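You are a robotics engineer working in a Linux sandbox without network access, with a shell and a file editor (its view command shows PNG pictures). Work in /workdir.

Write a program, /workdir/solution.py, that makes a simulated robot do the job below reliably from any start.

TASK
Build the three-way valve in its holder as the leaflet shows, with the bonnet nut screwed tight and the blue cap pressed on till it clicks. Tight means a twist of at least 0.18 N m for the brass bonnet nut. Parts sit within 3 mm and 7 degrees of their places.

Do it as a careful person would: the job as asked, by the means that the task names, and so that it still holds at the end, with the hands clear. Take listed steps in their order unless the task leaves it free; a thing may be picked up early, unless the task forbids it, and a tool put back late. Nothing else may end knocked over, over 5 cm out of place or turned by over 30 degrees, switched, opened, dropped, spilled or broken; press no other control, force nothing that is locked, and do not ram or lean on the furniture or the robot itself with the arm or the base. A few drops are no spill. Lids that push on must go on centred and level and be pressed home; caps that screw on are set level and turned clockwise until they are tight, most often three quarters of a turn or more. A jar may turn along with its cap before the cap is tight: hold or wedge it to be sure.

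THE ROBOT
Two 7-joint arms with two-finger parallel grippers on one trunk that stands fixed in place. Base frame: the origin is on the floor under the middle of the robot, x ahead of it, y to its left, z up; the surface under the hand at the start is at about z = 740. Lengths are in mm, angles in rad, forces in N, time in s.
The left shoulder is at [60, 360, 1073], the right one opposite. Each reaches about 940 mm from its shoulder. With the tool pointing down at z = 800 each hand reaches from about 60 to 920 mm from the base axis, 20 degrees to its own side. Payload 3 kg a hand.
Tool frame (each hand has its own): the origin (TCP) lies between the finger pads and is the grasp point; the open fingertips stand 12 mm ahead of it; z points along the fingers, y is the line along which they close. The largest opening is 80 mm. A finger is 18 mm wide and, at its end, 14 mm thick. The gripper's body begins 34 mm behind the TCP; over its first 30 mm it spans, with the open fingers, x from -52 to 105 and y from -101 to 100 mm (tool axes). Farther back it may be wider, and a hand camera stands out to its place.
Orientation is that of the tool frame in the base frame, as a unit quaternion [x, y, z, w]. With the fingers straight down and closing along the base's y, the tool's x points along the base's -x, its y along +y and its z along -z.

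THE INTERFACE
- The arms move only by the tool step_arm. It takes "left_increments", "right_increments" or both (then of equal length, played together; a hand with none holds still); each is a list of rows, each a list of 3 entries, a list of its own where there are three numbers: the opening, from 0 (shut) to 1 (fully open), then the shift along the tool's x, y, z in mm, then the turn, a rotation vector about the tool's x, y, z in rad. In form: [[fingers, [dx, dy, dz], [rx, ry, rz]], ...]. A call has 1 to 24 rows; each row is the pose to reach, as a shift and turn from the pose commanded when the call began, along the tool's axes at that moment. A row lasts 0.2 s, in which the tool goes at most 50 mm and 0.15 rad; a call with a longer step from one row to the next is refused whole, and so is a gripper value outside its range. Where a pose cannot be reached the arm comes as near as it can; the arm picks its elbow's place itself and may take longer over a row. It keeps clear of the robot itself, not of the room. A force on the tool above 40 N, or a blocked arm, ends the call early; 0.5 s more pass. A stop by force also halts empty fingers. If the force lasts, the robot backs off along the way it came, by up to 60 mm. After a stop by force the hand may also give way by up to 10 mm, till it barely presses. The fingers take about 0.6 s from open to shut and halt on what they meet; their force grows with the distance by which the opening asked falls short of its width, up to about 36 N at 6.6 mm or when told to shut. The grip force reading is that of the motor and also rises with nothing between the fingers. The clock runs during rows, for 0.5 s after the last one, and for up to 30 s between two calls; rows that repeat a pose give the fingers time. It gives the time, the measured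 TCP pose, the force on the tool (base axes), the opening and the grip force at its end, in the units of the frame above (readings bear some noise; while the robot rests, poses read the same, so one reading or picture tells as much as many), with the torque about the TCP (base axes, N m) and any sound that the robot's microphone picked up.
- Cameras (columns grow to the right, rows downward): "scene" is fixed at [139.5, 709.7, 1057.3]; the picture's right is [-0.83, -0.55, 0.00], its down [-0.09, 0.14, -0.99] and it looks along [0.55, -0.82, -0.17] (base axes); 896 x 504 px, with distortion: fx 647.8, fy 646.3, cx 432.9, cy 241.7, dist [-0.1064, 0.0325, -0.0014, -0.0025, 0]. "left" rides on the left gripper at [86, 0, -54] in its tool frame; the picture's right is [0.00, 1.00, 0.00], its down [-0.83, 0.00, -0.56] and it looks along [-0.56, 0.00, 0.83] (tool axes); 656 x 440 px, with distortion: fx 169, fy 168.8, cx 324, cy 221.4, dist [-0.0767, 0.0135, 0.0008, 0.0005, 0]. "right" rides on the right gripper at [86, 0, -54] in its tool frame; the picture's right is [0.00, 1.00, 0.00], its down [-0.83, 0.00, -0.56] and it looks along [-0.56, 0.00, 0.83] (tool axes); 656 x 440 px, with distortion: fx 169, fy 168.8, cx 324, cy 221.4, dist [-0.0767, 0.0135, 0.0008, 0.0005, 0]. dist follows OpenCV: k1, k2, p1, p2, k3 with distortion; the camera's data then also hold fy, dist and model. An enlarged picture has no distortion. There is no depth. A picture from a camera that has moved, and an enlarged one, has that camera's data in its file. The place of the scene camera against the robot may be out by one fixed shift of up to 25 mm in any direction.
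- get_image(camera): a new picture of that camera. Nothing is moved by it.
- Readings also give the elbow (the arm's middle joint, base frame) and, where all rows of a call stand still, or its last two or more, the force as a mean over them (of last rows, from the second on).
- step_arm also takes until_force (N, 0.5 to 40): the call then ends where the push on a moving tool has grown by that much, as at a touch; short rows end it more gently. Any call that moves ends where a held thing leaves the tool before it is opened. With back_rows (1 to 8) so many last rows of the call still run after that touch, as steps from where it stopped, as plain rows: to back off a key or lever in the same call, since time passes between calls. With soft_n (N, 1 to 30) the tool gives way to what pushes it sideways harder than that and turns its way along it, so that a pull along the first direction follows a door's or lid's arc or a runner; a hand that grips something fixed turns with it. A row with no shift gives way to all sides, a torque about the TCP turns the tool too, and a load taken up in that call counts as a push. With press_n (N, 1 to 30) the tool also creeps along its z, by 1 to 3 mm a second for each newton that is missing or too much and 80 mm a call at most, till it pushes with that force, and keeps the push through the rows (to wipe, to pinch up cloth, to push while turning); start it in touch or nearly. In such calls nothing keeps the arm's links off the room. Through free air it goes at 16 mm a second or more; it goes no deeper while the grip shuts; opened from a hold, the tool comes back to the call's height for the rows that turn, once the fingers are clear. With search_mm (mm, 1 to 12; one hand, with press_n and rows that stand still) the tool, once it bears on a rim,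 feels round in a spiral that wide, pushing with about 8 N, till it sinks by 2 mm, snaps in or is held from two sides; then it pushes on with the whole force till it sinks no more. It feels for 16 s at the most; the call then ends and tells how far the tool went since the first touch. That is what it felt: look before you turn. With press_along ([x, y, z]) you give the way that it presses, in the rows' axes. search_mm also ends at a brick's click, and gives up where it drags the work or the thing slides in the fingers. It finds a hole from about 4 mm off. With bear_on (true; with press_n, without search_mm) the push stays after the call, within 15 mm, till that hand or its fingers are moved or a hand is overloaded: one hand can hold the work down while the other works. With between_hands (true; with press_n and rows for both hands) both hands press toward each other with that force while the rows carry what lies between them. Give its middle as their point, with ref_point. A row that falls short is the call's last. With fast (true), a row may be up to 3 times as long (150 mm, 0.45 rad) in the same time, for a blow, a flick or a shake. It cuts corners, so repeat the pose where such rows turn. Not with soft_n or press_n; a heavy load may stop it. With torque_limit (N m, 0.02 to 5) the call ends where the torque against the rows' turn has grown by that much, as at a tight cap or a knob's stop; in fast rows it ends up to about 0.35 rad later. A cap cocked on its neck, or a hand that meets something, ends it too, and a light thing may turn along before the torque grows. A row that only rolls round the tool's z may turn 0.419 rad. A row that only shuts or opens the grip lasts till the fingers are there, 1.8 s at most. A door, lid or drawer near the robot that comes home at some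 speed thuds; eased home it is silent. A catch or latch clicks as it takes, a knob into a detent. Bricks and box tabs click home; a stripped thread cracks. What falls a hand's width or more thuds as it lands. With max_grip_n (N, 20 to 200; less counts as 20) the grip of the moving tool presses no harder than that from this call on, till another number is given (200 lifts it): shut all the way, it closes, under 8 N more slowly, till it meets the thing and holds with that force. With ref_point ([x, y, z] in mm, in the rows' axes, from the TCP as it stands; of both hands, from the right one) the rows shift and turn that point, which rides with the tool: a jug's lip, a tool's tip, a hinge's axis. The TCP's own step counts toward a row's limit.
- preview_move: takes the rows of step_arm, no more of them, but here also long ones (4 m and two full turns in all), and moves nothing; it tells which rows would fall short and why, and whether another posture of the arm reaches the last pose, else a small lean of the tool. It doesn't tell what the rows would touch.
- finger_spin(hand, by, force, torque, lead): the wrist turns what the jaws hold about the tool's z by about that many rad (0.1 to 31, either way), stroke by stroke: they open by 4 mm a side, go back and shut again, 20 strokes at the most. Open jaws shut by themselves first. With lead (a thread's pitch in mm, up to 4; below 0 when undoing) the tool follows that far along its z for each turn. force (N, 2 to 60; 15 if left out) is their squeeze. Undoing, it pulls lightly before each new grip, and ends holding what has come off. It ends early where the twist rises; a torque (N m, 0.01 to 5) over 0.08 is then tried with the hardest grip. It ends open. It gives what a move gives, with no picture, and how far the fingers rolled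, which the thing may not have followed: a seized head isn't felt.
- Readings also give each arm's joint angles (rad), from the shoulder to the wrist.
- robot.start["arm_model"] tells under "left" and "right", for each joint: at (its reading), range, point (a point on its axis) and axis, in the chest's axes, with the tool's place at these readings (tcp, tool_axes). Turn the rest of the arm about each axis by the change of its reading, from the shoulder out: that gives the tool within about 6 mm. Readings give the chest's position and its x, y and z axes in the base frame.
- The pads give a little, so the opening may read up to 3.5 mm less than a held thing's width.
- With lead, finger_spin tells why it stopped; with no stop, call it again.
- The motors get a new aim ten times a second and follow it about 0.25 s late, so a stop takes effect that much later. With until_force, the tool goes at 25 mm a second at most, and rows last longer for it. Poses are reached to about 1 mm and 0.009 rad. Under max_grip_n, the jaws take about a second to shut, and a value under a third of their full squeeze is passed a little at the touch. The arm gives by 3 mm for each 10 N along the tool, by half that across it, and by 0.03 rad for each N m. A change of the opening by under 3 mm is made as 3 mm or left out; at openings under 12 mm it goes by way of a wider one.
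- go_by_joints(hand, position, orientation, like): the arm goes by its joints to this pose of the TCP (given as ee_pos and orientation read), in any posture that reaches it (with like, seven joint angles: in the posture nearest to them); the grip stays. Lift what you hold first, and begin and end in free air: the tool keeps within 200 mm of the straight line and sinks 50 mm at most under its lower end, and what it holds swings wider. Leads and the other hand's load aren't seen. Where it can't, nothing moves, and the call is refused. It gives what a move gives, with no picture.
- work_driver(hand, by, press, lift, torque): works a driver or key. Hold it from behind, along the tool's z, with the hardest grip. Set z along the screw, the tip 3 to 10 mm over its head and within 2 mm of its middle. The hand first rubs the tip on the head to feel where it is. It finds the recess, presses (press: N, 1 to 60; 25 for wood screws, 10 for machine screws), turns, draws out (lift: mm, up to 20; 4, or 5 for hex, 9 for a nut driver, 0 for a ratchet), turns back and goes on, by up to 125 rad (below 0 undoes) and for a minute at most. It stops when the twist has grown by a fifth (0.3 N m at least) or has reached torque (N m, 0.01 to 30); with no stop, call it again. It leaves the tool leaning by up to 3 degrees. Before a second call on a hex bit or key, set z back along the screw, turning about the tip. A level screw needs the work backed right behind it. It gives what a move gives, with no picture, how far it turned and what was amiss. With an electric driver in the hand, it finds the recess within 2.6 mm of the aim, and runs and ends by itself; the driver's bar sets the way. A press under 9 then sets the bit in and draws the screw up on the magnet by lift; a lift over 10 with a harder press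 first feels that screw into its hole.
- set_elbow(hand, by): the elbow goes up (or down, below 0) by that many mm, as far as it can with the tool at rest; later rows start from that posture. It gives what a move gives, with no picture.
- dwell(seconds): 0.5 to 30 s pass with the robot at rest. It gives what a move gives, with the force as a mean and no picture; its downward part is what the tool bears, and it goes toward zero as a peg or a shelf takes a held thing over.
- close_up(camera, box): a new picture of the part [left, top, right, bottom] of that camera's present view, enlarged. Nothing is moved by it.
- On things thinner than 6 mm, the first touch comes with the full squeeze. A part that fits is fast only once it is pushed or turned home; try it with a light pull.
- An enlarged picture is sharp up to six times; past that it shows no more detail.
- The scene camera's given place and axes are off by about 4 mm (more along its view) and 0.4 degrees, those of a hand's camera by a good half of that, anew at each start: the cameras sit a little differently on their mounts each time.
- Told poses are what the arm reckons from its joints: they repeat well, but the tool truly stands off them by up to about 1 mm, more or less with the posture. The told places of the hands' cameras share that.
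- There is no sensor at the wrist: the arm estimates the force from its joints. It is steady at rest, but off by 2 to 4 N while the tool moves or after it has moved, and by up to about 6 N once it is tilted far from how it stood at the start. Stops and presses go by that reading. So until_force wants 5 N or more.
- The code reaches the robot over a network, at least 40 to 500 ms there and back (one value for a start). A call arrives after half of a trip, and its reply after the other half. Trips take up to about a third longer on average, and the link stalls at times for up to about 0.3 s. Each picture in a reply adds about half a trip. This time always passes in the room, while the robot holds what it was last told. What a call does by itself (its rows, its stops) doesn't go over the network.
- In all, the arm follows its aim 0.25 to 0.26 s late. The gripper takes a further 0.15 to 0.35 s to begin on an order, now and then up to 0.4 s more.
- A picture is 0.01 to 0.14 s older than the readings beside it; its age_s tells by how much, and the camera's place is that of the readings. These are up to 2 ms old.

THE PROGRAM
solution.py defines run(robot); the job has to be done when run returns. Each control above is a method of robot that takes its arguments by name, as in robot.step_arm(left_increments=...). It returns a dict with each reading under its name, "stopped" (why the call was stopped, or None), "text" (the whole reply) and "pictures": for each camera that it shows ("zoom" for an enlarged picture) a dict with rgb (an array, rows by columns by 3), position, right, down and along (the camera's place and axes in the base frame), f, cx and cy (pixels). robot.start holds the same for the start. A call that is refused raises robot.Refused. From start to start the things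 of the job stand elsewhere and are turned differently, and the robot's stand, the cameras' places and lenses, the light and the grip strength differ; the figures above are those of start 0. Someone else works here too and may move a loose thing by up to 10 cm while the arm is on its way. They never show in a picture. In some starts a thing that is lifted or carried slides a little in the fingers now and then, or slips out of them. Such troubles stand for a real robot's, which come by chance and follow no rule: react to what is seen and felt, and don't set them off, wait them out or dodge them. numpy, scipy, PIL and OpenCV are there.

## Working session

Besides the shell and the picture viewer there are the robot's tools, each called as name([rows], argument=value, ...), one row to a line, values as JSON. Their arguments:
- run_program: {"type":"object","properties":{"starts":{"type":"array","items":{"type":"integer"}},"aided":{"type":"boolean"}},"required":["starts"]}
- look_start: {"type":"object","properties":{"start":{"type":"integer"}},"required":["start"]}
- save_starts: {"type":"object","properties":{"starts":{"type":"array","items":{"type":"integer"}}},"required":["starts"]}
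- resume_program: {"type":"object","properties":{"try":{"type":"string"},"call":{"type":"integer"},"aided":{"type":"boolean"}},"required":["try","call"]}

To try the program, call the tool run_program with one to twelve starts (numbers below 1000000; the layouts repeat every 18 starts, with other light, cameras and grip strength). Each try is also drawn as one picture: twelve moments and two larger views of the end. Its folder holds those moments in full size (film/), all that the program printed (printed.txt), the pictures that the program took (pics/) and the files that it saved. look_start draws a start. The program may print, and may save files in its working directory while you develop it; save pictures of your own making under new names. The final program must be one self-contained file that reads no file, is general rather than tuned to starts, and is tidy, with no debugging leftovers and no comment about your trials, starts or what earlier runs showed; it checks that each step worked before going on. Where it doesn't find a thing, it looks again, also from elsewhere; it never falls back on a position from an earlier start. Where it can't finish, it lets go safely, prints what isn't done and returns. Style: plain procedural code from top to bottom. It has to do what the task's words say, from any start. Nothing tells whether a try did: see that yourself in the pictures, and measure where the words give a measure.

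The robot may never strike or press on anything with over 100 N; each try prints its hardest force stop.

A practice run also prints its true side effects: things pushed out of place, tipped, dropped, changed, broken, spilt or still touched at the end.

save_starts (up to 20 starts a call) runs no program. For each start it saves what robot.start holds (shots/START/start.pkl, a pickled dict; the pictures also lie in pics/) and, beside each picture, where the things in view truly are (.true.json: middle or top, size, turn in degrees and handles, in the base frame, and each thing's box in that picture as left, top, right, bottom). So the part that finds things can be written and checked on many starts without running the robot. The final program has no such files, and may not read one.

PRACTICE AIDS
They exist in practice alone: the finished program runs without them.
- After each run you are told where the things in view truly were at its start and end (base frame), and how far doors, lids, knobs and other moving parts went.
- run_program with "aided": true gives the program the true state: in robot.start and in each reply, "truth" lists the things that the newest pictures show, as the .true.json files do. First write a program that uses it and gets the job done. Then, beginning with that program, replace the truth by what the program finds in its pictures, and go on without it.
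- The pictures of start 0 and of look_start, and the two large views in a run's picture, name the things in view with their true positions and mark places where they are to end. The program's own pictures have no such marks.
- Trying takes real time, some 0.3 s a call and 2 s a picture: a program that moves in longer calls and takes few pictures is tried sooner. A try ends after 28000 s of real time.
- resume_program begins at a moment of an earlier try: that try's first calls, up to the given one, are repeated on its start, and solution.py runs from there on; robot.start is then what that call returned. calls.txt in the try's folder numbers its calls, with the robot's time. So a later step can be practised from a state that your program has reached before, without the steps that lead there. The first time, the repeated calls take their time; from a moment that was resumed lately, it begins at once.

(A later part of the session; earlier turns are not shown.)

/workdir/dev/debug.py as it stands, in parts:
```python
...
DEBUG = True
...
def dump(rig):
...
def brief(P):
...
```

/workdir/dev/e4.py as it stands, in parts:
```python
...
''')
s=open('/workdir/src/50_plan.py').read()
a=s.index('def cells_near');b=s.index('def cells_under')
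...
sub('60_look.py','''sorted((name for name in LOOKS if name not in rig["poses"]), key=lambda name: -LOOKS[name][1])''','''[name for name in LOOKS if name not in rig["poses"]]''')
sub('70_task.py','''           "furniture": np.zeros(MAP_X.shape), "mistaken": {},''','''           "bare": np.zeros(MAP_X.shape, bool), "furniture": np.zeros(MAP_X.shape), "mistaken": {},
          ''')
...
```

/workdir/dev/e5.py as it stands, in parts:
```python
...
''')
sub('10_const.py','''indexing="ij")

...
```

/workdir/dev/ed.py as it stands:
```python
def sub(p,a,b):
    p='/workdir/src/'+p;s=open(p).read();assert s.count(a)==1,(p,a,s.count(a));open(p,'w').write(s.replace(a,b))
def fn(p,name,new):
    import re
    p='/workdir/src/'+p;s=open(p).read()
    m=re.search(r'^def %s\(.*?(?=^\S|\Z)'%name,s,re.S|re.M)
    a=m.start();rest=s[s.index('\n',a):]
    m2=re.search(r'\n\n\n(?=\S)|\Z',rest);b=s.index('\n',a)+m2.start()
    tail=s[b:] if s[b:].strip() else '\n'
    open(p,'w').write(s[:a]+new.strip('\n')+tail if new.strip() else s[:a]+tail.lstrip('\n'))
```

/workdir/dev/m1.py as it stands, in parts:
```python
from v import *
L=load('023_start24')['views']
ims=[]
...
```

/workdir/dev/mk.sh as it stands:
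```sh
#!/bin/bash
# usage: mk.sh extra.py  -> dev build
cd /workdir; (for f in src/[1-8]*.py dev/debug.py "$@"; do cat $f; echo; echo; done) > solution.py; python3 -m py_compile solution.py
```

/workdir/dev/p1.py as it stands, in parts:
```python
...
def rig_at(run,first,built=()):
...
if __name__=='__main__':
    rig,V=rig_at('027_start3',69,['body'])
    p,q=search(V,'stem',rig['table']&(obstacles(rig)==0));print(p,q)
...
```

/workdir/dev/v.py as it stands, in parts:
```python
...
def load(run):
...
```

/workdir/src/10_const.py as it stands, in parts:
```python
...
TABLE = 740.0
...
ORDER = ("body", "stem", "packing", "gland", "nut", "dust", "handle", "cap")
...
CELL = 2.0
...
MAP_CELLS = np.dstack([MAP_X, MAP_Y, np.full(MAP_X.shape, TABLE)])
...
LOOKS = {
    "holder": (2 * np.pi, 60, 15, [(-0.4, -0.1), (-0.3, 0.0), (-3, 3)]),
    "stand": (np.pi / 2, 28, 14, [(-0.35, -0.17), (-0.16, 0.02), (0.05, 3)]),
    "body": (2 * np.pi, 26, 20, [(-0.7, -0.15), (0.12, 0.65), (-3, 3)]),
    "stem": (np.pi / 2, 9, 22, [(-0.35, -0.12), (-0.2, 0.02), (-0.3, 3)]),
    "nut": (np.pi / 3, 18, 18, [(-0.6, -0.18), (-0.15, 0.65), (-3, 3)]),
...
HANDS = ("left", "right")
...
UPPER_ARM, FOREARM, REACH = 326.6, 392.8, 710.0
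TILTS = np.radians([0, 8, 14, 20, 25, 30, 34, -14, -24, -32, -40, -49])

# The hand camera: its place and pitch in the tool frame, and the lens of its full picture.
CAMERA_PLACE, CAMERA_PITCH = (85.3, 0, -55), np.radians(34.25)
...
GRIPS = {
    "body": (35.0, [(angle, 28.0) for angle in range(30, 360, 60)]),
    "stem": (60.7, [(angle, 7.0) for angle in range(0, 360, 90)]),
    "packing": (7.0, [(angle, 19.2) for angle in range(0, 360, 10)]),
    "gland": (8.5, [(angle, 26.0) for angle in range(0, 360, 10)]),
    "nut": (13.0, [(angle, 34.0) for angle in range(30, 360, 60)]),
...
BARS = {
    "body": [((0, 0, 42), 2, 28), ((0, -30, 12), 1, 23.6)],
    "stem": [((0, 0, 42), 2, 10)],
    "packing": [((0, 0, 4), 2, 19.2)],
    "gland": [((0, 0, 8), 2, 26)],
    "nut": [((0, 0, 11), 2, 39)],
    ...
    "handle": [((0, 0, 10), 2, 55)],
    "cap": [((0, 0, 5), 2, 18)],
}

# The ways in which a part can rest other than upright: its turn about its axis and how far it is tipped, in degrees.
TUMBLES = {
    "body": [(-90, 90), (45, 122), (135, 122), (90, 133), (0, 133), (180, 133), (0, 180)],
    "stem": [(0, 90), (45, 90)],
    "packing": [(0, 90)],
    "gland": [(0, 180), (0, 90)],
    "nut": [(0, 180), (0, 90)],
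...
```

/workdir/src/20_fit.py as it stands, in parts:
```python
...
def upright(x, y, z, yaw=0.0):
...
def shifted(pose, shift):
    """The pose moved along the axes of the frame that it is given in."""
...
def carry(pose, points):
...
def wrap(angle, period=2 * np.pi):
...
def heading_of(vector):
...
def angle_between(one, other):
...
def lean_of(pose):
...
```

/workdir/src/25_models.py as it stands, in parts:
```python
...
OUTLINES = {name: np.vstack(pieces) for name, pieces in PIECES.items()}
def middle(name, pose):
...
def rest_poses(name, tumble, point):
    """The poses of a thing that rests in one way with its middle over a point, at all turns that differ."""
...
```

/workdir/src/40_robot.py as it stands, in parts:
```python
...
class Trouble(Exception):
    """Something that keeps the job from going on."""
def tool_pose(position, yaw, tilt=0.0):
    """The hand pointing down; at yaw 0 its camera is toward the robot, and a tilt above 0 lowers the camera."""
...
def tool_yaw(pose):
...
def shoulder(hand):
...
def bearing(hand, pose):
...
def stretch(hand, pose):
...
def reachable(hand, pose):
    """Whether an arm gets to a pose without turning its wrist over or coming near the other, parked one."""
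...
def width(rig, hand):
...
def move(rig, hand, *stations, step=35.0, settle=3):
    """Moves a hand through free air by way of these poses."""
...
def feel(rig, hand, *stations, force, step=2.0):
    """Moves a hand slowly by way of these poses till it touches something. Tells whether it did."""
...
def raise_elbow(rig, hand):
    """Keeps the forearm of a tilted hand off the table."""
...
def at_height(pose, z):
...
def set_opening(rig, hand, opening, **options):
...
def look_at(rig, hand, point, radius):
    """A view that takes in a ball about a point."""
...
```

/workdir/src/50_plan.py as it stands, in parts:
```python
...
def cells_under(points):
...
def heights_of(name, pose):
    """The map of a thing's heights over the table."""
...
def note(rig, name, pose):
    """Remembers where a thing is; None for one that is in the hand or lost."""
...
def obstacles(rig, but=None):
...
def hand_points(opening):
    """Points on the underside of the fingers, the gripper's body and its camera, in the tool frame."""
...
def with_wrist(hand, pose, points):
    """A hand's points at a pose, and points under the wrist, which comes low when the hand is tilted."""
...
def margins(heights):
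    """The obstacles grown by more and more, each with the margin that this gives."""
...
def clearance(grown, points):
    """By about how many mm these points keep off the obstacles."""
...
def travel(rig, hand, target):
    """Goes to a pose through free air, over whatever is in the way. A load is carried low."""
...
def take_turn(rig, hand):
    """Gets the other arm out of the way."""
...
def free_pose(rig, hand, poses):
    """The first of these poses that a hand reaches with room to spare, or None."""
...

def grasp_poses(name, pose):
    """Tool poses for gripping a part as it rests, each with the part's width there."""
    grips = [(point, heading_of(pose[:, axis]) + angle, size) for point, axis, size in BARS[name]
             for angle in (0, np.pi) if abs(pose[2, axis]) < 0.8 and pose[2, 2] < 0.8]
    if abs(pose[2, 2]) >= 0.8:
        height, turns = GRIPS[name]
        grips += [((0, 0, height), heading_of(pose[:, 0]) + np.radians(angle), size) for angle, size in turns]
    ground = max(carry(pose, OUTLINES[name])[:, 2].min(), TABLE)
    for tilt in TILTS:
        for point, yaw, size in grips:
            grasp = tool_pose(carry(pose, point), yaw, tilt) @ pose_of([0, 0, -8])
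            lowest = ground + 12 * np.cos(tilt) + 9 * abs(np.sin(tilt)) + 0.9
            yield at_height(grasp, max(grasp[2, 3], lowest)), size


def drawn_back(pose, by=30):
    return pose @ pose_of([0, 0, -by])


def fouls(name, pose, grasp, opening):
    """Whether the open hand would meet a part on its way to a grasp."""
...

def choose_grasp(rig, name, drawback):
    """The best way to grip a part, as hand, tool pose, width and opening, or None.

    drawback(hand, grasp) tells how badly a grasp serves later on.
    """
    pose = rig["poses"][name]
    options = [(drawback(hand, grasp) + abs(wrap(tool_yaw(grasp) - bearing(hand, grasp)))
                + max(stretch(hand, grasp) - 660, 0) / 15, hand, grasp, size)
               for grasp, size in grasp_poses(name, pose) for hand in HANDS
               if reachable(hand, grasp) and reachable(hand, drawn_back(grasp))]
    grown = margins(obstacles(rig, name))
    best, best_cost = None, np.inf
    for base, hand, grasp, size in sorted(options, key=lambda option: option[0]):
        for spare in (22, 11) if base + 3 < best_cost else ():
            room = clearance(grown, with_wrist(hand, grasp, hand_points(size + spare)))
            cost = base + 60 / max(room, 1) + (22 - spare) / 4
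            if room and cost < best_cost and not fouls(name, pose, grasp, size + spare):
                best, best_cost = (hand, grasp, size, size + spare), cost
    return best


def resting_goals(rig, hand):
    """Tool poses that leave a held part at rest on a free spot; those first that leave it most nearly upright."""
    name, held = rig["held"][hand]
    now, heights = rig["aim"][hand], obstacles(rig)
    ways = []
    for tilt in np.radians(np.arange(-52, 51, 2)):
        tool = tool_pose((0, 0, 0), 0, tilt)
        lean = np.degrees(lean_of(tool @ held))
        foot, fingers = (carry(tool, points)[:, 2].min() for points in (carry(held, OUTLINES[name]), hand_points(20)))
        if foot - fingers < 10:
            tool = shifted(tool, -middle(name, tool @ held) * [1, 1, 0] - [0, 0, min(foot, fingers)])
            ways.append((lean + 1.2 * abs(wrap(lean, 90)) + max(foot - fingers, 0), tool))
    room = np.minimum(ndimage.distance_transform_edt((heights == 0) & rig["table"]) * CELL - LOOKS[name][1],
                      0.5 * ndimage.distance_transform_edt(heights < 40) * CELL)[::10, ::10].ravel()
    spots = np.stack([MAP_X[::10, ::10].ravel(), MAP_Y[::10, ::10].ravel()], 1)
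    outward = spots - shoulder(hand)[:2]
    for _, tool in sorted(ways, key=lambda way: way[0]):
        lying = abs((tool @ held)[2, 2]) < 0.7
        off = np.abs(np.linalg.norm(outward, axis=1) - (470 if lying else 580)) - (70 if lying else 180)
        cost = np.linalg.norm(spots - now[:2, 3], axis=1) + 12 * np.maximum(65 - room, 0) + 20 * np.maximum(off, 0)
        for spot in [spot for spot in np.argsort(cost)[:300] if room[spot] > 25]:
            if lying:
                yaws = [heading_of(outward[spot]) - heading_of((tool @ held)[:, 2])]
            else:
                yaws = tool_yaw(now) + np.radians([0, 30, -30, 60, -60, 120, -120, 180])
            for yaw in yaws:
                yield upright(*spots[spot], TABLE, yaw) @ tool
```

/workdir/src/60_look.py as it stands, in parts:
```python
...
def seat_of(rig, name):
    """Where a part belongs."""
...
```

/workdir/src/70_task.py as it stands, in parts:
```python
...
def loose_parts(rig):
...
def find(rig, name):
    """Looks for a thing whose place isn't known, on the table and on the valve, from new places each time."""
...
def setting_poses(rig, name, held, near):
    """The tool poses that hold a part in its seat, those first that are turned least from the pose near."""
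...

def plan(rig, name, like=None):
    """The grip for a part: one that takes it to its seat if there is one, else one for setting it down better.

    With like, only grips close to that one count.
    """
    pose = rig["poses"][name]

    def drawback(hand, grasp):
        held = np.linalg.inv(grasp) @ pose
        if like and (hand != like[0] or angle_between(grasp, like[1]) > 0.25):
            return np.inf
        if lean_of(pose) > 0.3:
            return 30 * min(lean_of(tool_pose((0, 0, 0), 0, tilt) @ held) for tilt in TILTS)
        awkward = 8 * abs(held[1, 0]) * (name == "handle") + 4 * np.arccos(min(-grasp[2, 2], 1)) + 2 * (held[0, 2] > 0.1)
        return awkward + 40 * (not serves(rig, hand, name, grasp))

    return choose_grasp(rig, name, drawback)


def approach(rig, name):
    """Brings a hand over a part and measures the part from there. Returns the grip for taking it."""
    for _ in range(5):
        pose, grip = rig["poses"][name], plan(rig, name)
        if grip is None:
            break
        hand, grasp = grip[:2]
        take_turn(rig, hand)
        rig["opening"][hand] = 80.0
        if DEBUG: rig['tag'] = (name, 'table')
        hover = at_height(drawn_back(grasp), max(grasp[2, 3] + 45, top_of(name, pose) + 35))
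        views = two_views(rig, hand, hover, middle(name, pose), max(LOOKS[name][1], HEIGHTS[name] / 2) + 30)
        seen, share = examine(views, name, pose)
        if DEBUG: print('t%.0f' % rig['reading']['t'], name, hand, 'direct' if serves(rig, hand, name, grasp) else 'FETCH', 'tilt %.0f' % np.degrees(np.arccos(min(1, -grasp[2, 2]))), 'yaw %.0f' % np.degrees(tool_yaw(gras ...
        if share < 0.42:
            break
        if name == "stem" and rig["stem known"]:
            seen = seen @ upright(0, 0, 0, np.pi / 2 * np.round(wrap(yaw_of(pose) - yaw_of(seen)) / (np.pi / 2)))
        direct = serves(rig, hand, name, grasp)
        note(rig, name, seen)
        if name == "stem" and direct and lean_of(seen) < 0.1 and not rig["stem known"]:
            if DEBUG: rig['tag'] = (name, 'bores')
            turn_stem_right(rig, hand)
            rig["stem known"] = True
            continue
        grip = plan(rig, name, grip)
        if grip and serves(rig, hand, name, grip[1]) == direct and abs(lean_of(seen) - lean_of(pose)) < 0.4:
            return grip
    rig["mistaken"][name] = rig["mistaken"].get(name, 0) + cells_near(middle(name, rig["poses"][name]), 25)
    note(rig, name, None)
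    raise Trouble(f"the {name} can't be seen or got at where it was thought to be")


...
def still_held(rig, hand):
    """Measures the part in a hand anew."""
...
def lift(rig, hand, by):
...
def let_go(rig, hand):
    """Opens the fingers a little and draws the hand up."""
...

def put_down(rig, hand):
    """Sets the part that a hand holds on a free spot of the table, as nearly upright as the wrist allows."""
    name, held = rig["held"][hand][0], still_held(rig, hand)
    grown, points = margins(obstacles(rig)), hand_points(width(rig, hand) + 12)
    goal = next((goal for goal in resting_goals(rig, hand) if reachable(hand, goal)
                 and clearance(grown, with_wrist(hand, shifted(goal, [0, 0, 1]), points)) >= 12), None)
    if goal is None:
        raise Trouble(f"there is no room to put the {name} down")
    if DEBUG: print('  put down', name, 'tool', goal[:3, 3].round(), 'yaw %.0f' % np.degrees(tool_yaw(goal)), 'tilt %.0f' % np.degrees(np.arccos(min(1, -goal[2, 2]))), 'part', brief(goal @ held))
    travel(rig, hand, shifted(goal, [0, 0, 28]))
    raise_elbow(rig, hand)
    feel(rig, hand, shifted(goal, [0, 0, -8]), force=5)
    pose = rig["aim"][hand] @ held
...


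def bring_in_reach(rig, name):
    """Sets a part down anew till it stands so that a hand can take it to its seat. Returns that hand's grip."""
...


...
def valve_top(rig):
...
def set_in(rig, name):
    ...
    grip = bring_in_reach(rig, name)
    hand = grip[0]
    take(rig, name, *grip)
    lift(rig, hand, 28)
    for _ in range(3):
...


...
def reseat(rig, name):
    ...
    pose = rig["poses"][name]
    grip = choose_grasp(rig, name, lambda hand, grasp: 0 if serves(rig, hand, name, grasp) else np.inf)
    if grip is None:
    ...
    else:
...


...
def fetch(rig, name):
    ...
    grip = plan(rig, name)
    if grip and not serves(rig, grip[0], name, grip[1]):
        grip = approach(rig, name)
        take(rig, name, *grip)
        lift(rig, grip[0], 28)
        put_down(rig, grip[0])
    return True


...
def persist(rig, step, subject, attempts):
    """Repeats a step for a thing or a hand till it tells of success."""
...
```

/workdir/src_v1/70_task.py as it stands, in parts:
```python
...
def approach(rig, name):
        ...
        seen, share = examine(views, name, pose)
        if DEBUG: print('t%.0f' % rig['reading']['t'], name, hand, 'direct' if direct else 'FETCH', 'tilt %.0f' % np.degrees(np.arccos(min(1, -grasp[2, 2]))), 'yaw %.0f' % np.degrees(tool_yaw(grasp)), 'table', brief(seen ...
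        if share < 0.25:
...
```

```bash
cd /workdir/dev; cat > e6.py <<'E'
from ed import *
fn('50_plan.py','grasp_poses','''
def grasp_poses(name, pose):
    """Ways to grip a part as it rests: the tool's pose, the part's pose in the hand, its width there and a skew.

    A bar that is gripped askew turns square to the jaws as they close.
    """
    grips = [(point, heading_of(pose[:, axis]) + angle, size, skew) for point, axis, size in BARS[name]
             for angle in (0, np.pi) for skew in SKEWS if abs(pose[2, axis]) < 0.8 and pose[2, 2] < 0.8]
    if abs(pose[2, 2]) >= 0.8:
        height, turns = GRIPS[name]
        grips += [((0, 0, height), heading_of(pose[:, 0]) + np.radians(angle), size, 0) for angle, size in turns]
    ground = max(carry(pose, OUTLINES[name])[:, 2].min(), TABLE)
    for tilt in TILTS:
        lowest = ground + 12 * np.cos(tilt) + 9 * abs(np.sin(tilt)) + 0.9
        for point, yaw, size, skew in grips:
            grasps = [drawn_back(tool_pose(carry(pose, point), angle, tilt), 8) for angle in (yaw, yaw + skew)]
            square, grasp = [at_height(grasp, max(grasp[2, 3], lowest)) for grasp in grasps]
            yield grasp, np.linalg.inv(square) @ pose, size, skew
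''')
fn('50_plan.py','choose_grasp','''
def choose_grip(rig, name, drawback):
    """The best way to grip a part, or None. drawback(grip) tells how badly a grip serves later on."""
    pose, options = rig["poses"][name], []
    for grasp, held, size, skew in grasp_poses(name, pose):
        for hand in HANDS:
            if reachable(hand, grasp) and reachable(hand, drawn_back(grasp)):
                grip = {"hand": hand, "grasp": grasp, "held": held, "size": size}
                strain = abs(wrap(tool_yaw(grasp) - bearing(hand, grasp))) + max(stretch(hand, grasp) - 660, 0) / 15
                options.append((drawback(grip) + strain + 14 * abs(skew), grip, (size + 18 * abs(np.sin(skew))) / np.cos(skew)))
    grown = margins(obstacles(rig, name))
    best, best_cost = None, np.inf
    for base, grip, span in sorted(options, key=lambda option: option[0]):
        for spare in (22, 11) if base + 3 < best_cost else ():
            opening = min(span + spare, 80)
            room = clearance(grown, with_wrist(grip["hand"], grip["grasp"], hand_points(opening)))
            cost = base + 60 / max(room, 1) + (22 - spare) / 4
            if room and cost < best_cost and not fouls(name, pose, grip["grasp"], opening):
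                best, best_cost = dict(grip, opening=opening), cost
    return best
''')
sub('10_const.py','''    "body": [((0, 0, 42), 2, 28), ((0, -30, 12), 1, 23.6)],
    "stem": [((0, 0, 42), 2, 10)],''','''    "body": [((0, 0, 43), 2, 28), ((0, -30, 12), 1, 23.6), ((30, 0, 12), 0, 23.6), ((-30, 0, 12), 0, 23.6)],
    "stem": [((0, 0, 42), 2, 10), ((0, 0, 12), 2, 19.2)],''')
sub('10_const.py','''    "cap": [((0, 0, 5), 2, 18)],
}
''','''    "cap": [((0, 0, 5), 2, 18)],
}
SKEWS = np.radians([0, 20, -20, 40, -40])
''')
fn('70_task.py','serves','''
def serves(rig, name, grip):
    """Whether a part that is taken in this grip can go straight to its seat."""
    held = grip["held"]
    if held[2, 2] > -0.998 or lean_of(rig["poses"][name]) > 0.3 or name == "handle" and abs(held[1, 0]) > 0.7:
        return False
    return any(reachable(grip["hand"], goal) for goal in setting_poses(rig, name, held, grip["grasp"]))
''')
fn('70_task.py','plan','''
def plan(rig, name, like=None):
    """The grip for a part: one that takes it to its seat if there is one, else one for setting it down better.

    With like, only grips close to that one count.
    """
    def drawback(grip):
        grasp, held = grip["grasp"], grip["held"]
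        if like and (grip["hand"] != like["hand"] or angle_between(grasp, like["grasp"]) > 0.25):
            return np.inf
        if lean_of(rig["poses"][name]) > 0.3:
            return 0.5 * resting_ways(name, held)[0][0]
        awkward = 8 * abs(held[1, 0]) * (name == "handle") + 4 * np.arccos(min(-grasp[2, 2], 1)) + 2 * (held[0, 2] > 0.1)
        return awkward + 40 * (not serves(rig, name, grip))

    return choose_grip(rig, name, drawback)
''')
fn('50_plan.py','resting_goals','''
def resting_ways(name, held):
    """Tool poses that have a held part on the ground at the origin, each after a cost: the least for upright."""
    tools = np.array([tool_pose((0, 0, 0), 0, tilt) for tilt in RESTING_TILTS])
    feet, hands = ((tools[:, 2, :3] @ points.T).min(1) for points in (carry(held, OUTLINES[name]), hand_points(20)))
    ways = []
    for tool, foot, gap in zip(tools, feet, np.maximum(feet - hands, 0)):
        lean = np.degrees(lean_of(tool @ held))
        cost = lean + 1.2 * abs(wrap(lean, 90)) + gap + 100 * max(gap - 10, 0)
        ways.append((cost, shifted(tool, -middle(name, tool @ held) * [1, 1, 0] - [0, 0, foot - gap])))
    return sorted(ways, key=lambda way: way[0])


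def resting_goals(rig, hand):
    """Tool poses that leave a held part at rest on a free spot; those first that leave it most nearly upright."""
    name, held = rig["held"][hand]
    now, heights = rig["aim"][hand], obstacles(rig)
    room = np.minimum(ndimage.distance_transform_edt((heights == 0) & rig["table"]) * CELL - LOOKS[name][1],
                      0.5 * ndimage.distance_transform_edt(heights < 40) * CELL)[::10, ::10].ravel()
    spots = MAP_CELLS[::10, ::10, :2].reshape(-1, 2)
    outward = spots - shoulder(hand)[:2]
    for _, tool in resting_ways(name, held):
        lying = abs((tool @ held)[2, 2]) < 0.7
        off = np.abs(np.linalg.norm(outward, axis=1) - (470 if lying else 580)) - (70 if lying else 180)
        cost = np.linalg.norm(spots - now[:2, 3], axis=1) + 12 * np.maximum(65 - room, 0) + 20 * np.maximum(off, 0)
        for spot in [spot for spot in np.argsort(cost)[:300] if room[spot] > 25]:
            if lying:
                yaws = [heading_of(outward[spot]) - heading_of((tool @ held)[:, 2])]
            else:
                yaws = tool_yaw(now) + np.radians([0, 30, -30, 60, -60, 120, -120, 180])
            for yaw in yaws:
                yield upright(*spots[spot], TABLE, yaw) @ tool
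''')
sub('10_const.py','''-40, -49])
''','''-40, -49])
RESTING_TILTS = np.radians(np.arange(-52, 51, 2))
''')
sub('70_task.py','''        hand, grasp = grip[:2]
        take_turn(rig, hand)
        rig["opening"][hand] = 80.0
        if DEBUG: rig['tag'] = (name, 'table')''','''        hand, grasp, direct = grip["hand"], grip["grasp"], serves(rig, name, grip)
        take_turn(rig, hand)
        rig["opening"][hand] = 80.0
        if DEBUG: rig['tag'] = (name, 'table')''')
sub('70_task.py',"seen, share = examine","seen, quality = examine")
sub('70_task.py',"'direct' if serves(rig, hand, name, grasp) else 'FETCH'","'direct' if direct else 'FETCH'")
sub('70_task.py',"""brief(seen), round(share, 2))
        if share < 0.42:""","""brief(seen), round(quality, 2))
        if quality < 0.58:""")
sub('70_task.py','''        direct = serves(rig, hand, name, grasp)
''','')
sub('70_task.py','serves(rig, hand, name, grip[1]) == direct','serves(rig, name, grip) == direct')
fn('70_task.py','take','''
def take(rig, name, grip):
    """Grips a part from above."""
    pose, hand, grasp = rig["poses"][name], grip["hand"], grip["grasp"]
    rig["opening"][hand] = grip["opening"]
    move(rig, hand, at_height(drawn_back(grasp), rig["aim"][hand][2, 3]), settle=4)
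    raise_elbow(rig, hand)
    note(rig, name, None)
    if feel(rig, hand, drawn_back(grasp), grasp, force=7, step=4) and rig["aim"][hand][2, 3] > grasp[2, 3] + 2:
        raise Trouble(f"the fingers met something on their way to the {name}")
    set_opening(rig, hand, 0)
    if not 0.8 * grip["size"] - 1 < width(rig, hand) < 1.12 * grip["size"] + 1:
        if DEBUG: print('  WIDTH', name, width(rig, hand), grip['size'])
        set_opening(rig, hand, grip["opening"])
        raise Trouble(f"the fingers didn't close on the {name}")
    if DEBUG: rig['tag'] = (name, 'gripped'); rig['lifted'] = rig['reading']['t'], rig['aim'][hand][:3, 3].copy()
    held = np.linalg.inv(look_at(rig, hand, middle(name, pose), 45)["tool"]) @ grasp @ grip["held"]
    held[1, 3] = grip["held"][1, 3]
    rig["held"][hand] = name, held
    rig["mistaken"].pop(name, None)
''')
fn('70_task.py','bring_in_reach','''
def set_anew(rig, name, grip):
    take(rig, name, grip)
    lift(rig, grip["hand"], 28)
    put_down(rig, grip["hand"])


def bring_in_reach(rig, name):
    """Sets a part down anew till it stands so that a hand can take it to its seat. Returns that hand's grip."""
    for _ in range(7):
        grip = approach(rig, name)
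        if serves(rig, name, grip):
            return grip
        set_anew(rig, name, grip)
    raise Trouble(f"the {name} can't be taken so that it reaches its seat")
''')
sub('70_task.py','''    hand = grip[0]
    take(rig, name, *grip)
''','''    hand = grip["hand"]
    take(rig, name, grip)
''')
sub('70_task.py','choose_grasp(rig, name, lambda hand, grasp: 0 if serves(rig, hand, name, grasp) else np.inf)','choose_grip(rig, name, lambda grip: 0 if serves(rig, name, grip) else np.inf)')
sub('70_task.py','''    hand, grasp = grip[:2]
    take_turn(rig, hand)
    travel(rig, hand, at_height(grasp, max(valve_top(rig), grasp[2, 3]) + 35))
    take(rig, name, *grip)''','''    hand, grasp = grip["hand"], grip["grasp"]
    take_turn(rig, hand)
    travel(rig, hand, at_height(grasp, max(valve_top(rig), grasp[2, 3]) + 35))
    take(rig, name, grip)''')
sub('70_task.py','''    if grip and not serves(rig, grip[0], name, grip[1]):
        grip = approach(rig, name)
        take(rig, name, *grip)
        lift(rig, grip[0], 28)
        put_down(rig, grip[0])
''','''    if grip and not serves(rig, name, grip):
        set_anew(rig, name, approach(rig, name))
''')
fn('70_task.py','put_down','''
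def resting_place(rig, hand):
    """The tool pose for putting down the part that a hand holds."""
    grown, points = margins(obstacles(rig)), hand_points(width(rig, hand) + 12)
    for goal in resting_goals(rig, hand):
        if reachable(hand, goal) and clearance(grown, with_wrist(hand, shifted(goal, [0, 0, 1]), points)) >= 12:
            return goal
    raise Trouble(f"there is no room to put the {rig['held'][hand][0]} down")


def settled(name, pose):
    """How a part will come to rest that is let go at a pose."""
    tumble = min([(0, 0)] + TUMBLES[name], key=lambda tumble: abs(np.radians(tumble[1]) - lean_of(pose)))
    rests = rest_poses(name, tumble, np.append(middle(name, pose)[:2], TABLE))
    return min(rests, key=lambda rest: angle_between(rest, pose) - 9 * rest[:3, 2] @ pose[:3, 2])


def put_down(rig, hand):
    """Sets the part that a hand holds on a free spot of the table, as nearly upright as the wrist allows."""
    name, held = rig["held"][hand][0], still_held(rig, hand)
    goal = resting_place(rig, hand)
    if DEBUG: print('  put down', name, 'tool', goal[:3, 3].round(), 'yaw %.0f' % np.degrees(tool_yaw(goal)), 'tilt %.0f' % np.degrees(np.arccos(min(1, -goal[2, 2]))), 'part', brief(goal @ held))
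    travel(rig, hand, shifted(goal, [0, 0, 28]))
    raise_elbow(rig, hand)
    feel(rig, hand, shifted(goal, [0, 0, -8]), force=5)
    pose = settled(name, rig["aim"][hand] @ held)
    let_go(rig, hand)
    note(rig, name, pose)
    rig["stem known"] = False
''')
E
python3 e6.py; cat > mc.py <<'E'
from p1 import *
import time
rng=np.random.default_rng(int(sys.argv[1]));N=int(sys.argv[2]);names=sys.argv[3:] or ORDER
RUNS=['023_start19','023_start20','023_start21','023_start22','023_start23','023_start24','020_start0','020_start9','027_start1','027_start3','027_start4']
cache={}
def scene(run,name):
    if run not in cache:
        r,_=rig_at(run,6);D=load(run);cache[run]=r,D['views'][22]['poses']
    r,P=cache[run]
    rig=dict(r,poses={},heights={},built=[],held=dict.fromkeys(HANDS),aim={},reading={})
    for n,p in P.items(): note(rig,n,p)
    for n in ORDER[:ORDER.index(name)]:
        note(rig,n,seat_of(rig,n));rig['built'].append(n)
    note(rig,name,None)
    return rig
for name in names:
  res=[]
  for k in range(N):
    run=RUNS[rng.integers(len(RUNS))];rig=scene(run,name);H=rig['poses']['holder'][:2,3];ob=obstacles(rig)
    while 1:
        tum=TUMBLES[name][rng.integers(len(TUMBLES[name]))]
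        a=rng.uniform(0,6.3);pt=np.r_[H+rng.uniform(60,260)*np.array([np.cos(a),np.sin(a)]),740]
        p=upright(*pt,rng.uniform(0,6.3))@rest_poses(name,tum,(0,0,0))[0]
        if not (heights_of(name,p)*(ob+~rig['table'])).any() and pt[0]>260: break
    note(rig,name,p);seq=[];t=time.time()
    for it in range(6):
        g=plan(rig,name);p=rig['poses'][name]
        if g is None:
            gap=ndimage.distance_transform_edt(obstacles(rig,name)==0)[rig['heights'][name]>0].min()*2
            free=dict(rig,heights={},furniture=0*ob);fixed=dict(rig,heights={n:h for n,h in rig['heights'].items() if n not in loose_parts(rig)})
            seq.append('NONE(%s gap%.0f)'%('far' if plan(free,name) is None else 'fixed' if plan(fixed,name) is None else 'loose',gap));break
        if serves(rig,name,g): seq.append('ok');break
        h=g['hand'];rig['held'][h]=name,g['held'];rig['aim'][h]=g['grasp'];rig['reading'][h+'_width']=g['size'];note(rig,name,None)
        try: goal=resting_place(rig,h)
        except Trouble: seq.append('NOROOM');break
        q=goal@g['held'];seq.append('%.0f(sk%.0f,gap%.0f)'%(np.degrees(lean_of(q)),np.degrees(angle_between(g['grasp']@g['held'],p)),carry(q,OUTLINES[name])[:,2].min()-740));note(rig,name,settled(name,q))
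    print(name,tum,pt[:2].round(),(pt[:2]-H).round(),' '.join(seq),'%.0fs'%(time.time()-t),flush=True)
E
export OMP_NUM_THREADS=1 OPENBLAS_NUM_THREADS=1; (timeout 550 python3 mc.py 1 16 body stem > /tmp/o1 2>&1 & timeout 550 python3 mc.py 2 8 gland nut handle cap  > /tmp/o2 2>&1; wait); cat /tmp/o1 /tmp/o2
```

```text
body (45, 122) [350.  23.] [-201.  103.] 23(sk0,gap0) ok 3s
body (90, 133) [543. 210.] [-106.  190.] 34(sk20,gap-0) ok 2s
body (90, 133) [642.  24.] [ 93. 105.] 96(sk0,gap0) 24(sk0,gap0) ok 8s
body (-90, 90) [ 751. -126.] [200. -46.] 0(sk0,gap0) ok 2s
body (0, 180) [784. 234.] [135. 215.] 114(sk0,gap0) 32(sk0,gap-0) ok 4s
body (135, 122) [ 497. -133.] [-152. -152.] 131(sk0,gap-0) 89(sk0,gap0) 0(sk0,gap0) ok 9s
body (180, 133) [709. -40.] [161.  41.] 34(sk20,gap0) ok 2s
body (135, 122) [ 506. -162.] [-144. -180.] 131(sk0,gap0) 34(sk20,gap0) ok 6s
body (180, 133) [ 788. -116.] [  89. -136.] 34(sk0,gap0) ok 2s
body (45, 122) [ 763. -236.] [ 112. -106.] 32(sk20,gap0) ok 2s
body (-90, 90) [ 527. -145.] [-123. -163.] 0(sk0,gap0) ok 2s
body (45, 122) [690. 202.] [ 40. 184.] 32(sk0,gap0) ok 3s
body (0, 180) [741. 145.] [ 91. 127.] 112(sk0,gap0) 32(sk0,gap-0) ok 5s
body (90, 133) [ 812. -186.] [ 113. -208.] 94(sk0,gap0) 0(sk0,gap0) ok 4s
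body (45, 122) [857. 105.] [208.  87.] 126(sk0,gap0) 23(sk0,gap0) ok 3s
body (135, 122) [467. 100.] [-82. 181.] 23(sk0,gap-0) ok 3s
stem (0, 90) [762. -76.] [112.   4.] 8(sk20,gap0) ok 1s
stem (0, 90) [ 560. -182.] [ -90. -102.] 4(sk0,gap-0) ok 1s
stem (45, 90) [338.  16.] [-213.   96.] 0(sk0,gap0) ok 2s
stem (45, 90) [607. 161.] [-93. 141.] 0(sk0,gap0) ok 2s
stem (45, 90) [ 718. -176.] [  19. -199.] 0(sk40,gap0) ok 1s
stem (0, 90) [481. -39.] [-170.   91.] 0(sk20,gap0) ok 2s
stem (0, 90) [ 763. -303.] [ 112. -172.] 8(sk0,gap-0) ok 1s
stem (0, 90) [623.  40.] [-26. 120.] 0(sk0,gap0) ok 2s
stem (45, 90) [ 451. -123.] [-198. -141.] 4(sk20,gap-0) ok 1s
stem (0, 90) [839.  97.] [139.  74.] 4(sk40,gap0) ok 0s
stem (0, 90) [334. -90.] [-217.  -10.] 0(sk0,gap0) ok 1s
stem (45, 90) [451. -13.] [-97.  68.] 13(sk20,gap0) ok 2s
stem (0, 90) [690. -74.] [ -9. -97.] 30(sk0,gap0) ok 2s
stem (0, 90) [726. -97.] [  76. -115.] 4(sk40,gap0) ok 2s
stem (0, 90) [ 708. -112.] [   9. -132.] 4(sk0,gap-0) ok 1s
stem (0, 90) [530.  27.] [-119.  108.] 4(sk0,gap0) ok 2s
gland (0, 180) [582.  84.] [-68. 212.] 107(sk0,gap0) 1(sk0,gap9) ok 5s
gland (0, 90) [637. -77.] [-12. -97.] NONE(fixed gap14) 4s
gland (0, 180) [ 557. -225.] [ -93. -145.] 109(sk0,gap0) 1(sk0,gap9) ok 3s
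gland (0, 90) [ 644. -104.] [ -55. -127.] 24(sk20,gap10) ok 1s
gland (0, 180) [412.  -0.] [-238.  -19.] 107(sk0,gap-0) 4(sk0,gap1) ok 5s
gland (0, 90) [787. -49.] [138. -69.] 8(sk0,gap1) ok 1s
gland (0, 90) [728.  81.] [79. 61.] 24(sk40,gap0) ok 1s
gland (0, 90) [ 661. -233.] [ 112. -152.] 13(sk20,gap0) ok 1s
nut (0, 90) [ 457. -212.] [-192. -131.] 3(sk40,gap2) ok 1s
nut (0, 180) [ 382. -230.] [-169. -150.] 107(sk0,gap0) 4(sk0,gap0) ok 1s
nut (0, 180) [561.  11.] [-88. 139.] 105(sk0,gap0) 3(sk0,gap2) ok 2s
nut (0, 180) [843. -33.] [194.  48.] NONE(fixed gap24) 0s
nut (0, 180) [ 620. -198.] [  72. -117.] 107(sk0,gap0) 3(sk0,gap2) ok 2s
nut (0, 90) [ 665. -269.] [  16. -141.] 22(sk0,gap8) ok 1s
nut (0, 90) [725.  85.] [ 75. 164.] 4(sk20,gap0) ok 1s
nut (0, 180) [365. -69.] [-184.   12.] 107(sk0,gap0) 3(sk0,gap2) ok 2s
handle (105, 90) [ 654. -306.] [   3. -175.] 8(sk0,gap0) ok 1s
handle (75, 90) [ 754. -151.] [103. -21.] 30(sk40,gap0) ok 1s
handle (75, 90) [765.  49.] [115.  31.] 38(sk0,gap0) ok 1s
handle (105, 90) [ 770. -120.] [119.  10.] 30(sk0,gap0) ok 1s
handle (90, 154) [539.  42.] [-110.  122.] 106(sk0,gap-0) 1(sk0,gap7) ok 3s
handle (0, 180) [686.  15.] [ 36. 144.] 105(sk0,gap0) 4(sk0,gap0) ok 3s
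handle (75, 90) [597. 106.] [-55. 236.] 4(sk0,gap-0) ok 1s
handle (0, 180) [692. 187.] [ 43. 167.] 107(sk0,gap0) 1(sk0,gap7) ok 2s
cap (0, 180) [709.  58.] [ 60. 139.] 180(sk0,gap0) 180(sk0,gap0) 180(sk0,gap0) 180(sk0,gap0) 180(sk0,gap0) 180(sk0,gap0) 18s
cap (0, 90) [ 799. -142.] [ 149. -160.] 90(sk0,gap0) 3(sk0,gap8) ok 1s
cap (0, 180) [586. 121.] [-113.   98.] 180(sk0,gap0) 180(sk0,gap0) 180(sk0,gap0) 180(sk0,gap0) 180(sk0,gap0) 180(sk0,gap0) 20s
cap (0, 90) [ 441. -145.] [-209.  -65.] 4(sk20,gap4) ok 1s
cap (0, 90) [ 451. -286.] [-199. -158.] 3(sk0,gap8) ok 1s
cap (0, 180) [462. -57.] [-188.  -76.] 107(sk0,gap0) 4(sk0,gap4) ok 4s
cap (0, 90) [ 813. -233.] [ 163. -105.] 90(sk40,gap0) 3(sk20,gap8) ok 1s
cap (0, 180) [433. -85.] [-219.   46.] 107(sk0,gap-0) 4(sk0,gap4) ok 4s
```

```bash
cd /workdir/dev; cat > e7.py <<'E'
from ed import *
sub('50_plan.py','''        cost = lean + 1.2 * abs(wrap(lean, 90)) + gap + 100 * max(gap - 10, 0)''','''        cost = lean + (5 if name == "stem" else 1.3) * abs(wrap(lean, 90)) + gap + 100 * max(gap - 10, 0)''')
sub('50_plan.py','''        lying = abs((tool @ held)[2, 2]) < 0.7
        off = np.abs(np.linalg.norm(outward, axis=1) - (470 if lying else 580)) - (70 if lying else 180)
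''','''        rising = (tool @ held)[2, 2]
        distance, leeway = (580, 180) if rising > 0.7 else (470, 70)
        off = np.abs(np.linalg.norm(outward, axis=1) - distance) - leeway
''')
sub('50_plan.py','            if lying:\n','            if abs(rising) < 0.7:\n')
E
python3 e7.py; cat > x_rec.py <<'E'
RNG = np.random.default_rng()
def toss(rig, name):
    find(rig, name)
    grip = bring_in_reach(rig, name); hand = grip['hand']
    take(rig, name, grip); lift(rig, hand, 28)
    H = rig['poses']['holder'][:2, 3]
    room = ndimage.distance_transform_edt(obstacles(rig) == 0) * CELL
    for _ in range(500):
        a = RNG.uniform(0.55, 1.1) * RNG.choice([-1, 1]); b = RNG.uniform(0, 6.3)
        xy = H + RNG.uniform(110, 220) * np.array([np.cos(b), np.sin(b)])
        goal = tool_pose([*xy, grip['grasp'][2, 3] + RNG.uniform(50, 110)], tool_yaw(grip['grasp']) + RNG.uniform(-.7, .7), a)
        if xy[0] < 720 and room[cells_under(xy)] > 50 and free_pose(rig, hand, [goal]) is not None: break
    else:
        goal = shifted(grip['grasp'], [0, 0, 110])
    travel(rig, hand, goal)
    rig["held"][hand] = None
    set_opening(rig, hand, 80)
    print('NOTE dropped', name, 'from', goal[:3, 3].round(), round(a, 2))
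    travel(rig, hand, tool_pose([*goal[:2, 3], 960], tool_yaw(goal)))
    rig['stem known'] = False
    return True
def recover(rig, name):
    find(rig, name); bring_in_reach(rig, name); return True
def build(rig):
    for hand in HANDS: persist(rig, get_ready, hand, 2)
    persist(rig, find, "holder", 2)
    for name in SEQUENCE:
        if name[0] == '+':
            if not persist(rig, install, name[1:], 4): return 'install'
            note(rig, name[1:], at_height(rig["poses"][name[1:]], seat_of(rig, name[1:])[2, 3])); rig["built"].append(name[1:])
        elif persist(rig, toss, name, 2):
            print('NOTE recovered' if persist(rig, recover, name, 4) else 'NOTE FAILED', name, 't%.0f' % rig['reading']['t'])
            dump(rig)
SEQUENCE = 'body body stem stem gland nut handle cap'.split()
E
cd ..; dev/mk.sh dev/x_rec.py
```

```text
(no output)
```

run_program(starts=[1,3])

```text
start 1: the program ran to its end; ended at 1413 s after 475 calls; force stops 0; side effects: pv body on the floor; pressed on wallx+ with the arm or base; picture: runs/028_start1/film.png
truly, at the start (base frame, mm): green-marked valve body middle [621.0, 152.0, 765.0], turned -5.0 degrees; steel valve stem middle [773.0, 116.0, 778.0], turned -98.0 degrees; white packing ring middle [519.0, 194.0, 744.0], turned -170.0 degrees; black steel gland middle [814.0, -18.0, 746.0], turned 107.0 degrees; yellow dust ring middle [630.0, -131.0, 744.0], turned -107.0 degrees; red wing handle middle [725.0, -264.0, 748.0], turned -78.0 degrees; brass bonnet nut middle [623.0, -57.0, 751.0], turned -157.0 degrees; blue stem cap middle [730.0, 143.0, 746.0], turned 143.0 degrees; plug stand middle [750.0, 300.0, 747.0], turned -90.0 degrees
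truly, at the end (base frame, mm): green-marked valve body middle [97.0, 156.0, 64.0], turned 23.0 degrees; steel valve stem middle [645.0, 113.0, 752.0], turned -134.0 degrees; white packing ring middle [519.0, 194.0, 744.0], turned -170.0 degrees; black steel gland middle [814.0, -18.0, 746.0], turned 107.0 degrees; yellow dust ring middle [630.0, -131.0, 744.0], turned -107.0 degrees; red wing handle middle [725.0, -264.0, 748.0], turned -78.0 degrees; brass bonnet nut middle [564.0, 22.0, 751.0], turned -160.0 degrees; blue stem cap middle [730.0, 143.0, 746.0], turned 143.0 degrees; leaflet middle [1003.0, -75.0, 873.0], turned -94.0 degrees
                                                                                                                                                                                                                                                                                                                                                                                                                                                                                                                                                                                                                                                                                                                                                                                                                                                                                                                                                                                                                                                                                                                                                                                                                                                                                                                                                                                                                                                                                                                                                                                                                                                                                                                                                                                                                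                                                                                                                                                                                                                                                                                                                                                                                                                                                                                                                                                                                                                                                                                                                                                                                  =

start 3: the program ran to its end; ended at 1704 s after 638 calls; force stops 0; side effects: none; picture: runs/028_start3/film.png
truly, at the start (base frame, mm): green-marked valve body middle [530.0, -2.0, 765.0], turned -105.0 degrees; steel valve stem middle [799.0, 53.0, 778.0], turned 4.0 degrees; white packing ring middle [774.0, -1.0, 744.0], turned 164.0 degrees; black steel gland middle [612.0, 2.0, 746.0], turned 172.0 degrees; yellow dust ring middle [597.0, -355.0, 744.0], turned -137.0 degrees; red wing handle middle [730.0, -62.0, 748.0], turned -16.0 degrees; brass bonnet nut middle [826.0, -74.0, 751.0], turned -110.0 degrees; blue stem cap middle [820.0, -226.0, 746.0], turned -53.0 degrees; plug stand middle [700.0, 150.0, 747.0], turned -90.0 degrees
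truly, at the end (base frame, mm): green-marked valve body middle [475.0, -203.0, 765.0], turned -123.0 degrees; steel valve stem middle [576.0, 111.0, 778.0], turned 71.0 degrees; white packing ring middle [774.0, -1.0, 744.0], turned 164.0 degrees; black steel gland middle [612.0, 2.0, 746.0], turned 172.0 degrees; yellow dust ring middle [597.0, -355.0, 744.0], turned -137.0 degrees; red wing handle middle [428.0, 35.0, 748.0], turned 137.0 degrees; brass bonnet nut middle [338.0, -88.0, 751.0], turned -25.0 degrees; blue stem cap middle [497.0, -32.0, 746.0], turned -150.0 degrees
                                                                                                                                                                                                                                                                                                                                                                                                                                                                                                                                                                                                                                                                                                                                                                                                                                                                                                                                                                                                                                                                                                                                                                                                                                                                                                                                                                                                                                                                                                                                                                                                                                                                                                                                                                                                                                                                               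                                                                                                                                                                                                                                                                                                                                                                                                                                                                                                                                                                                                                                                                                                                   =
```

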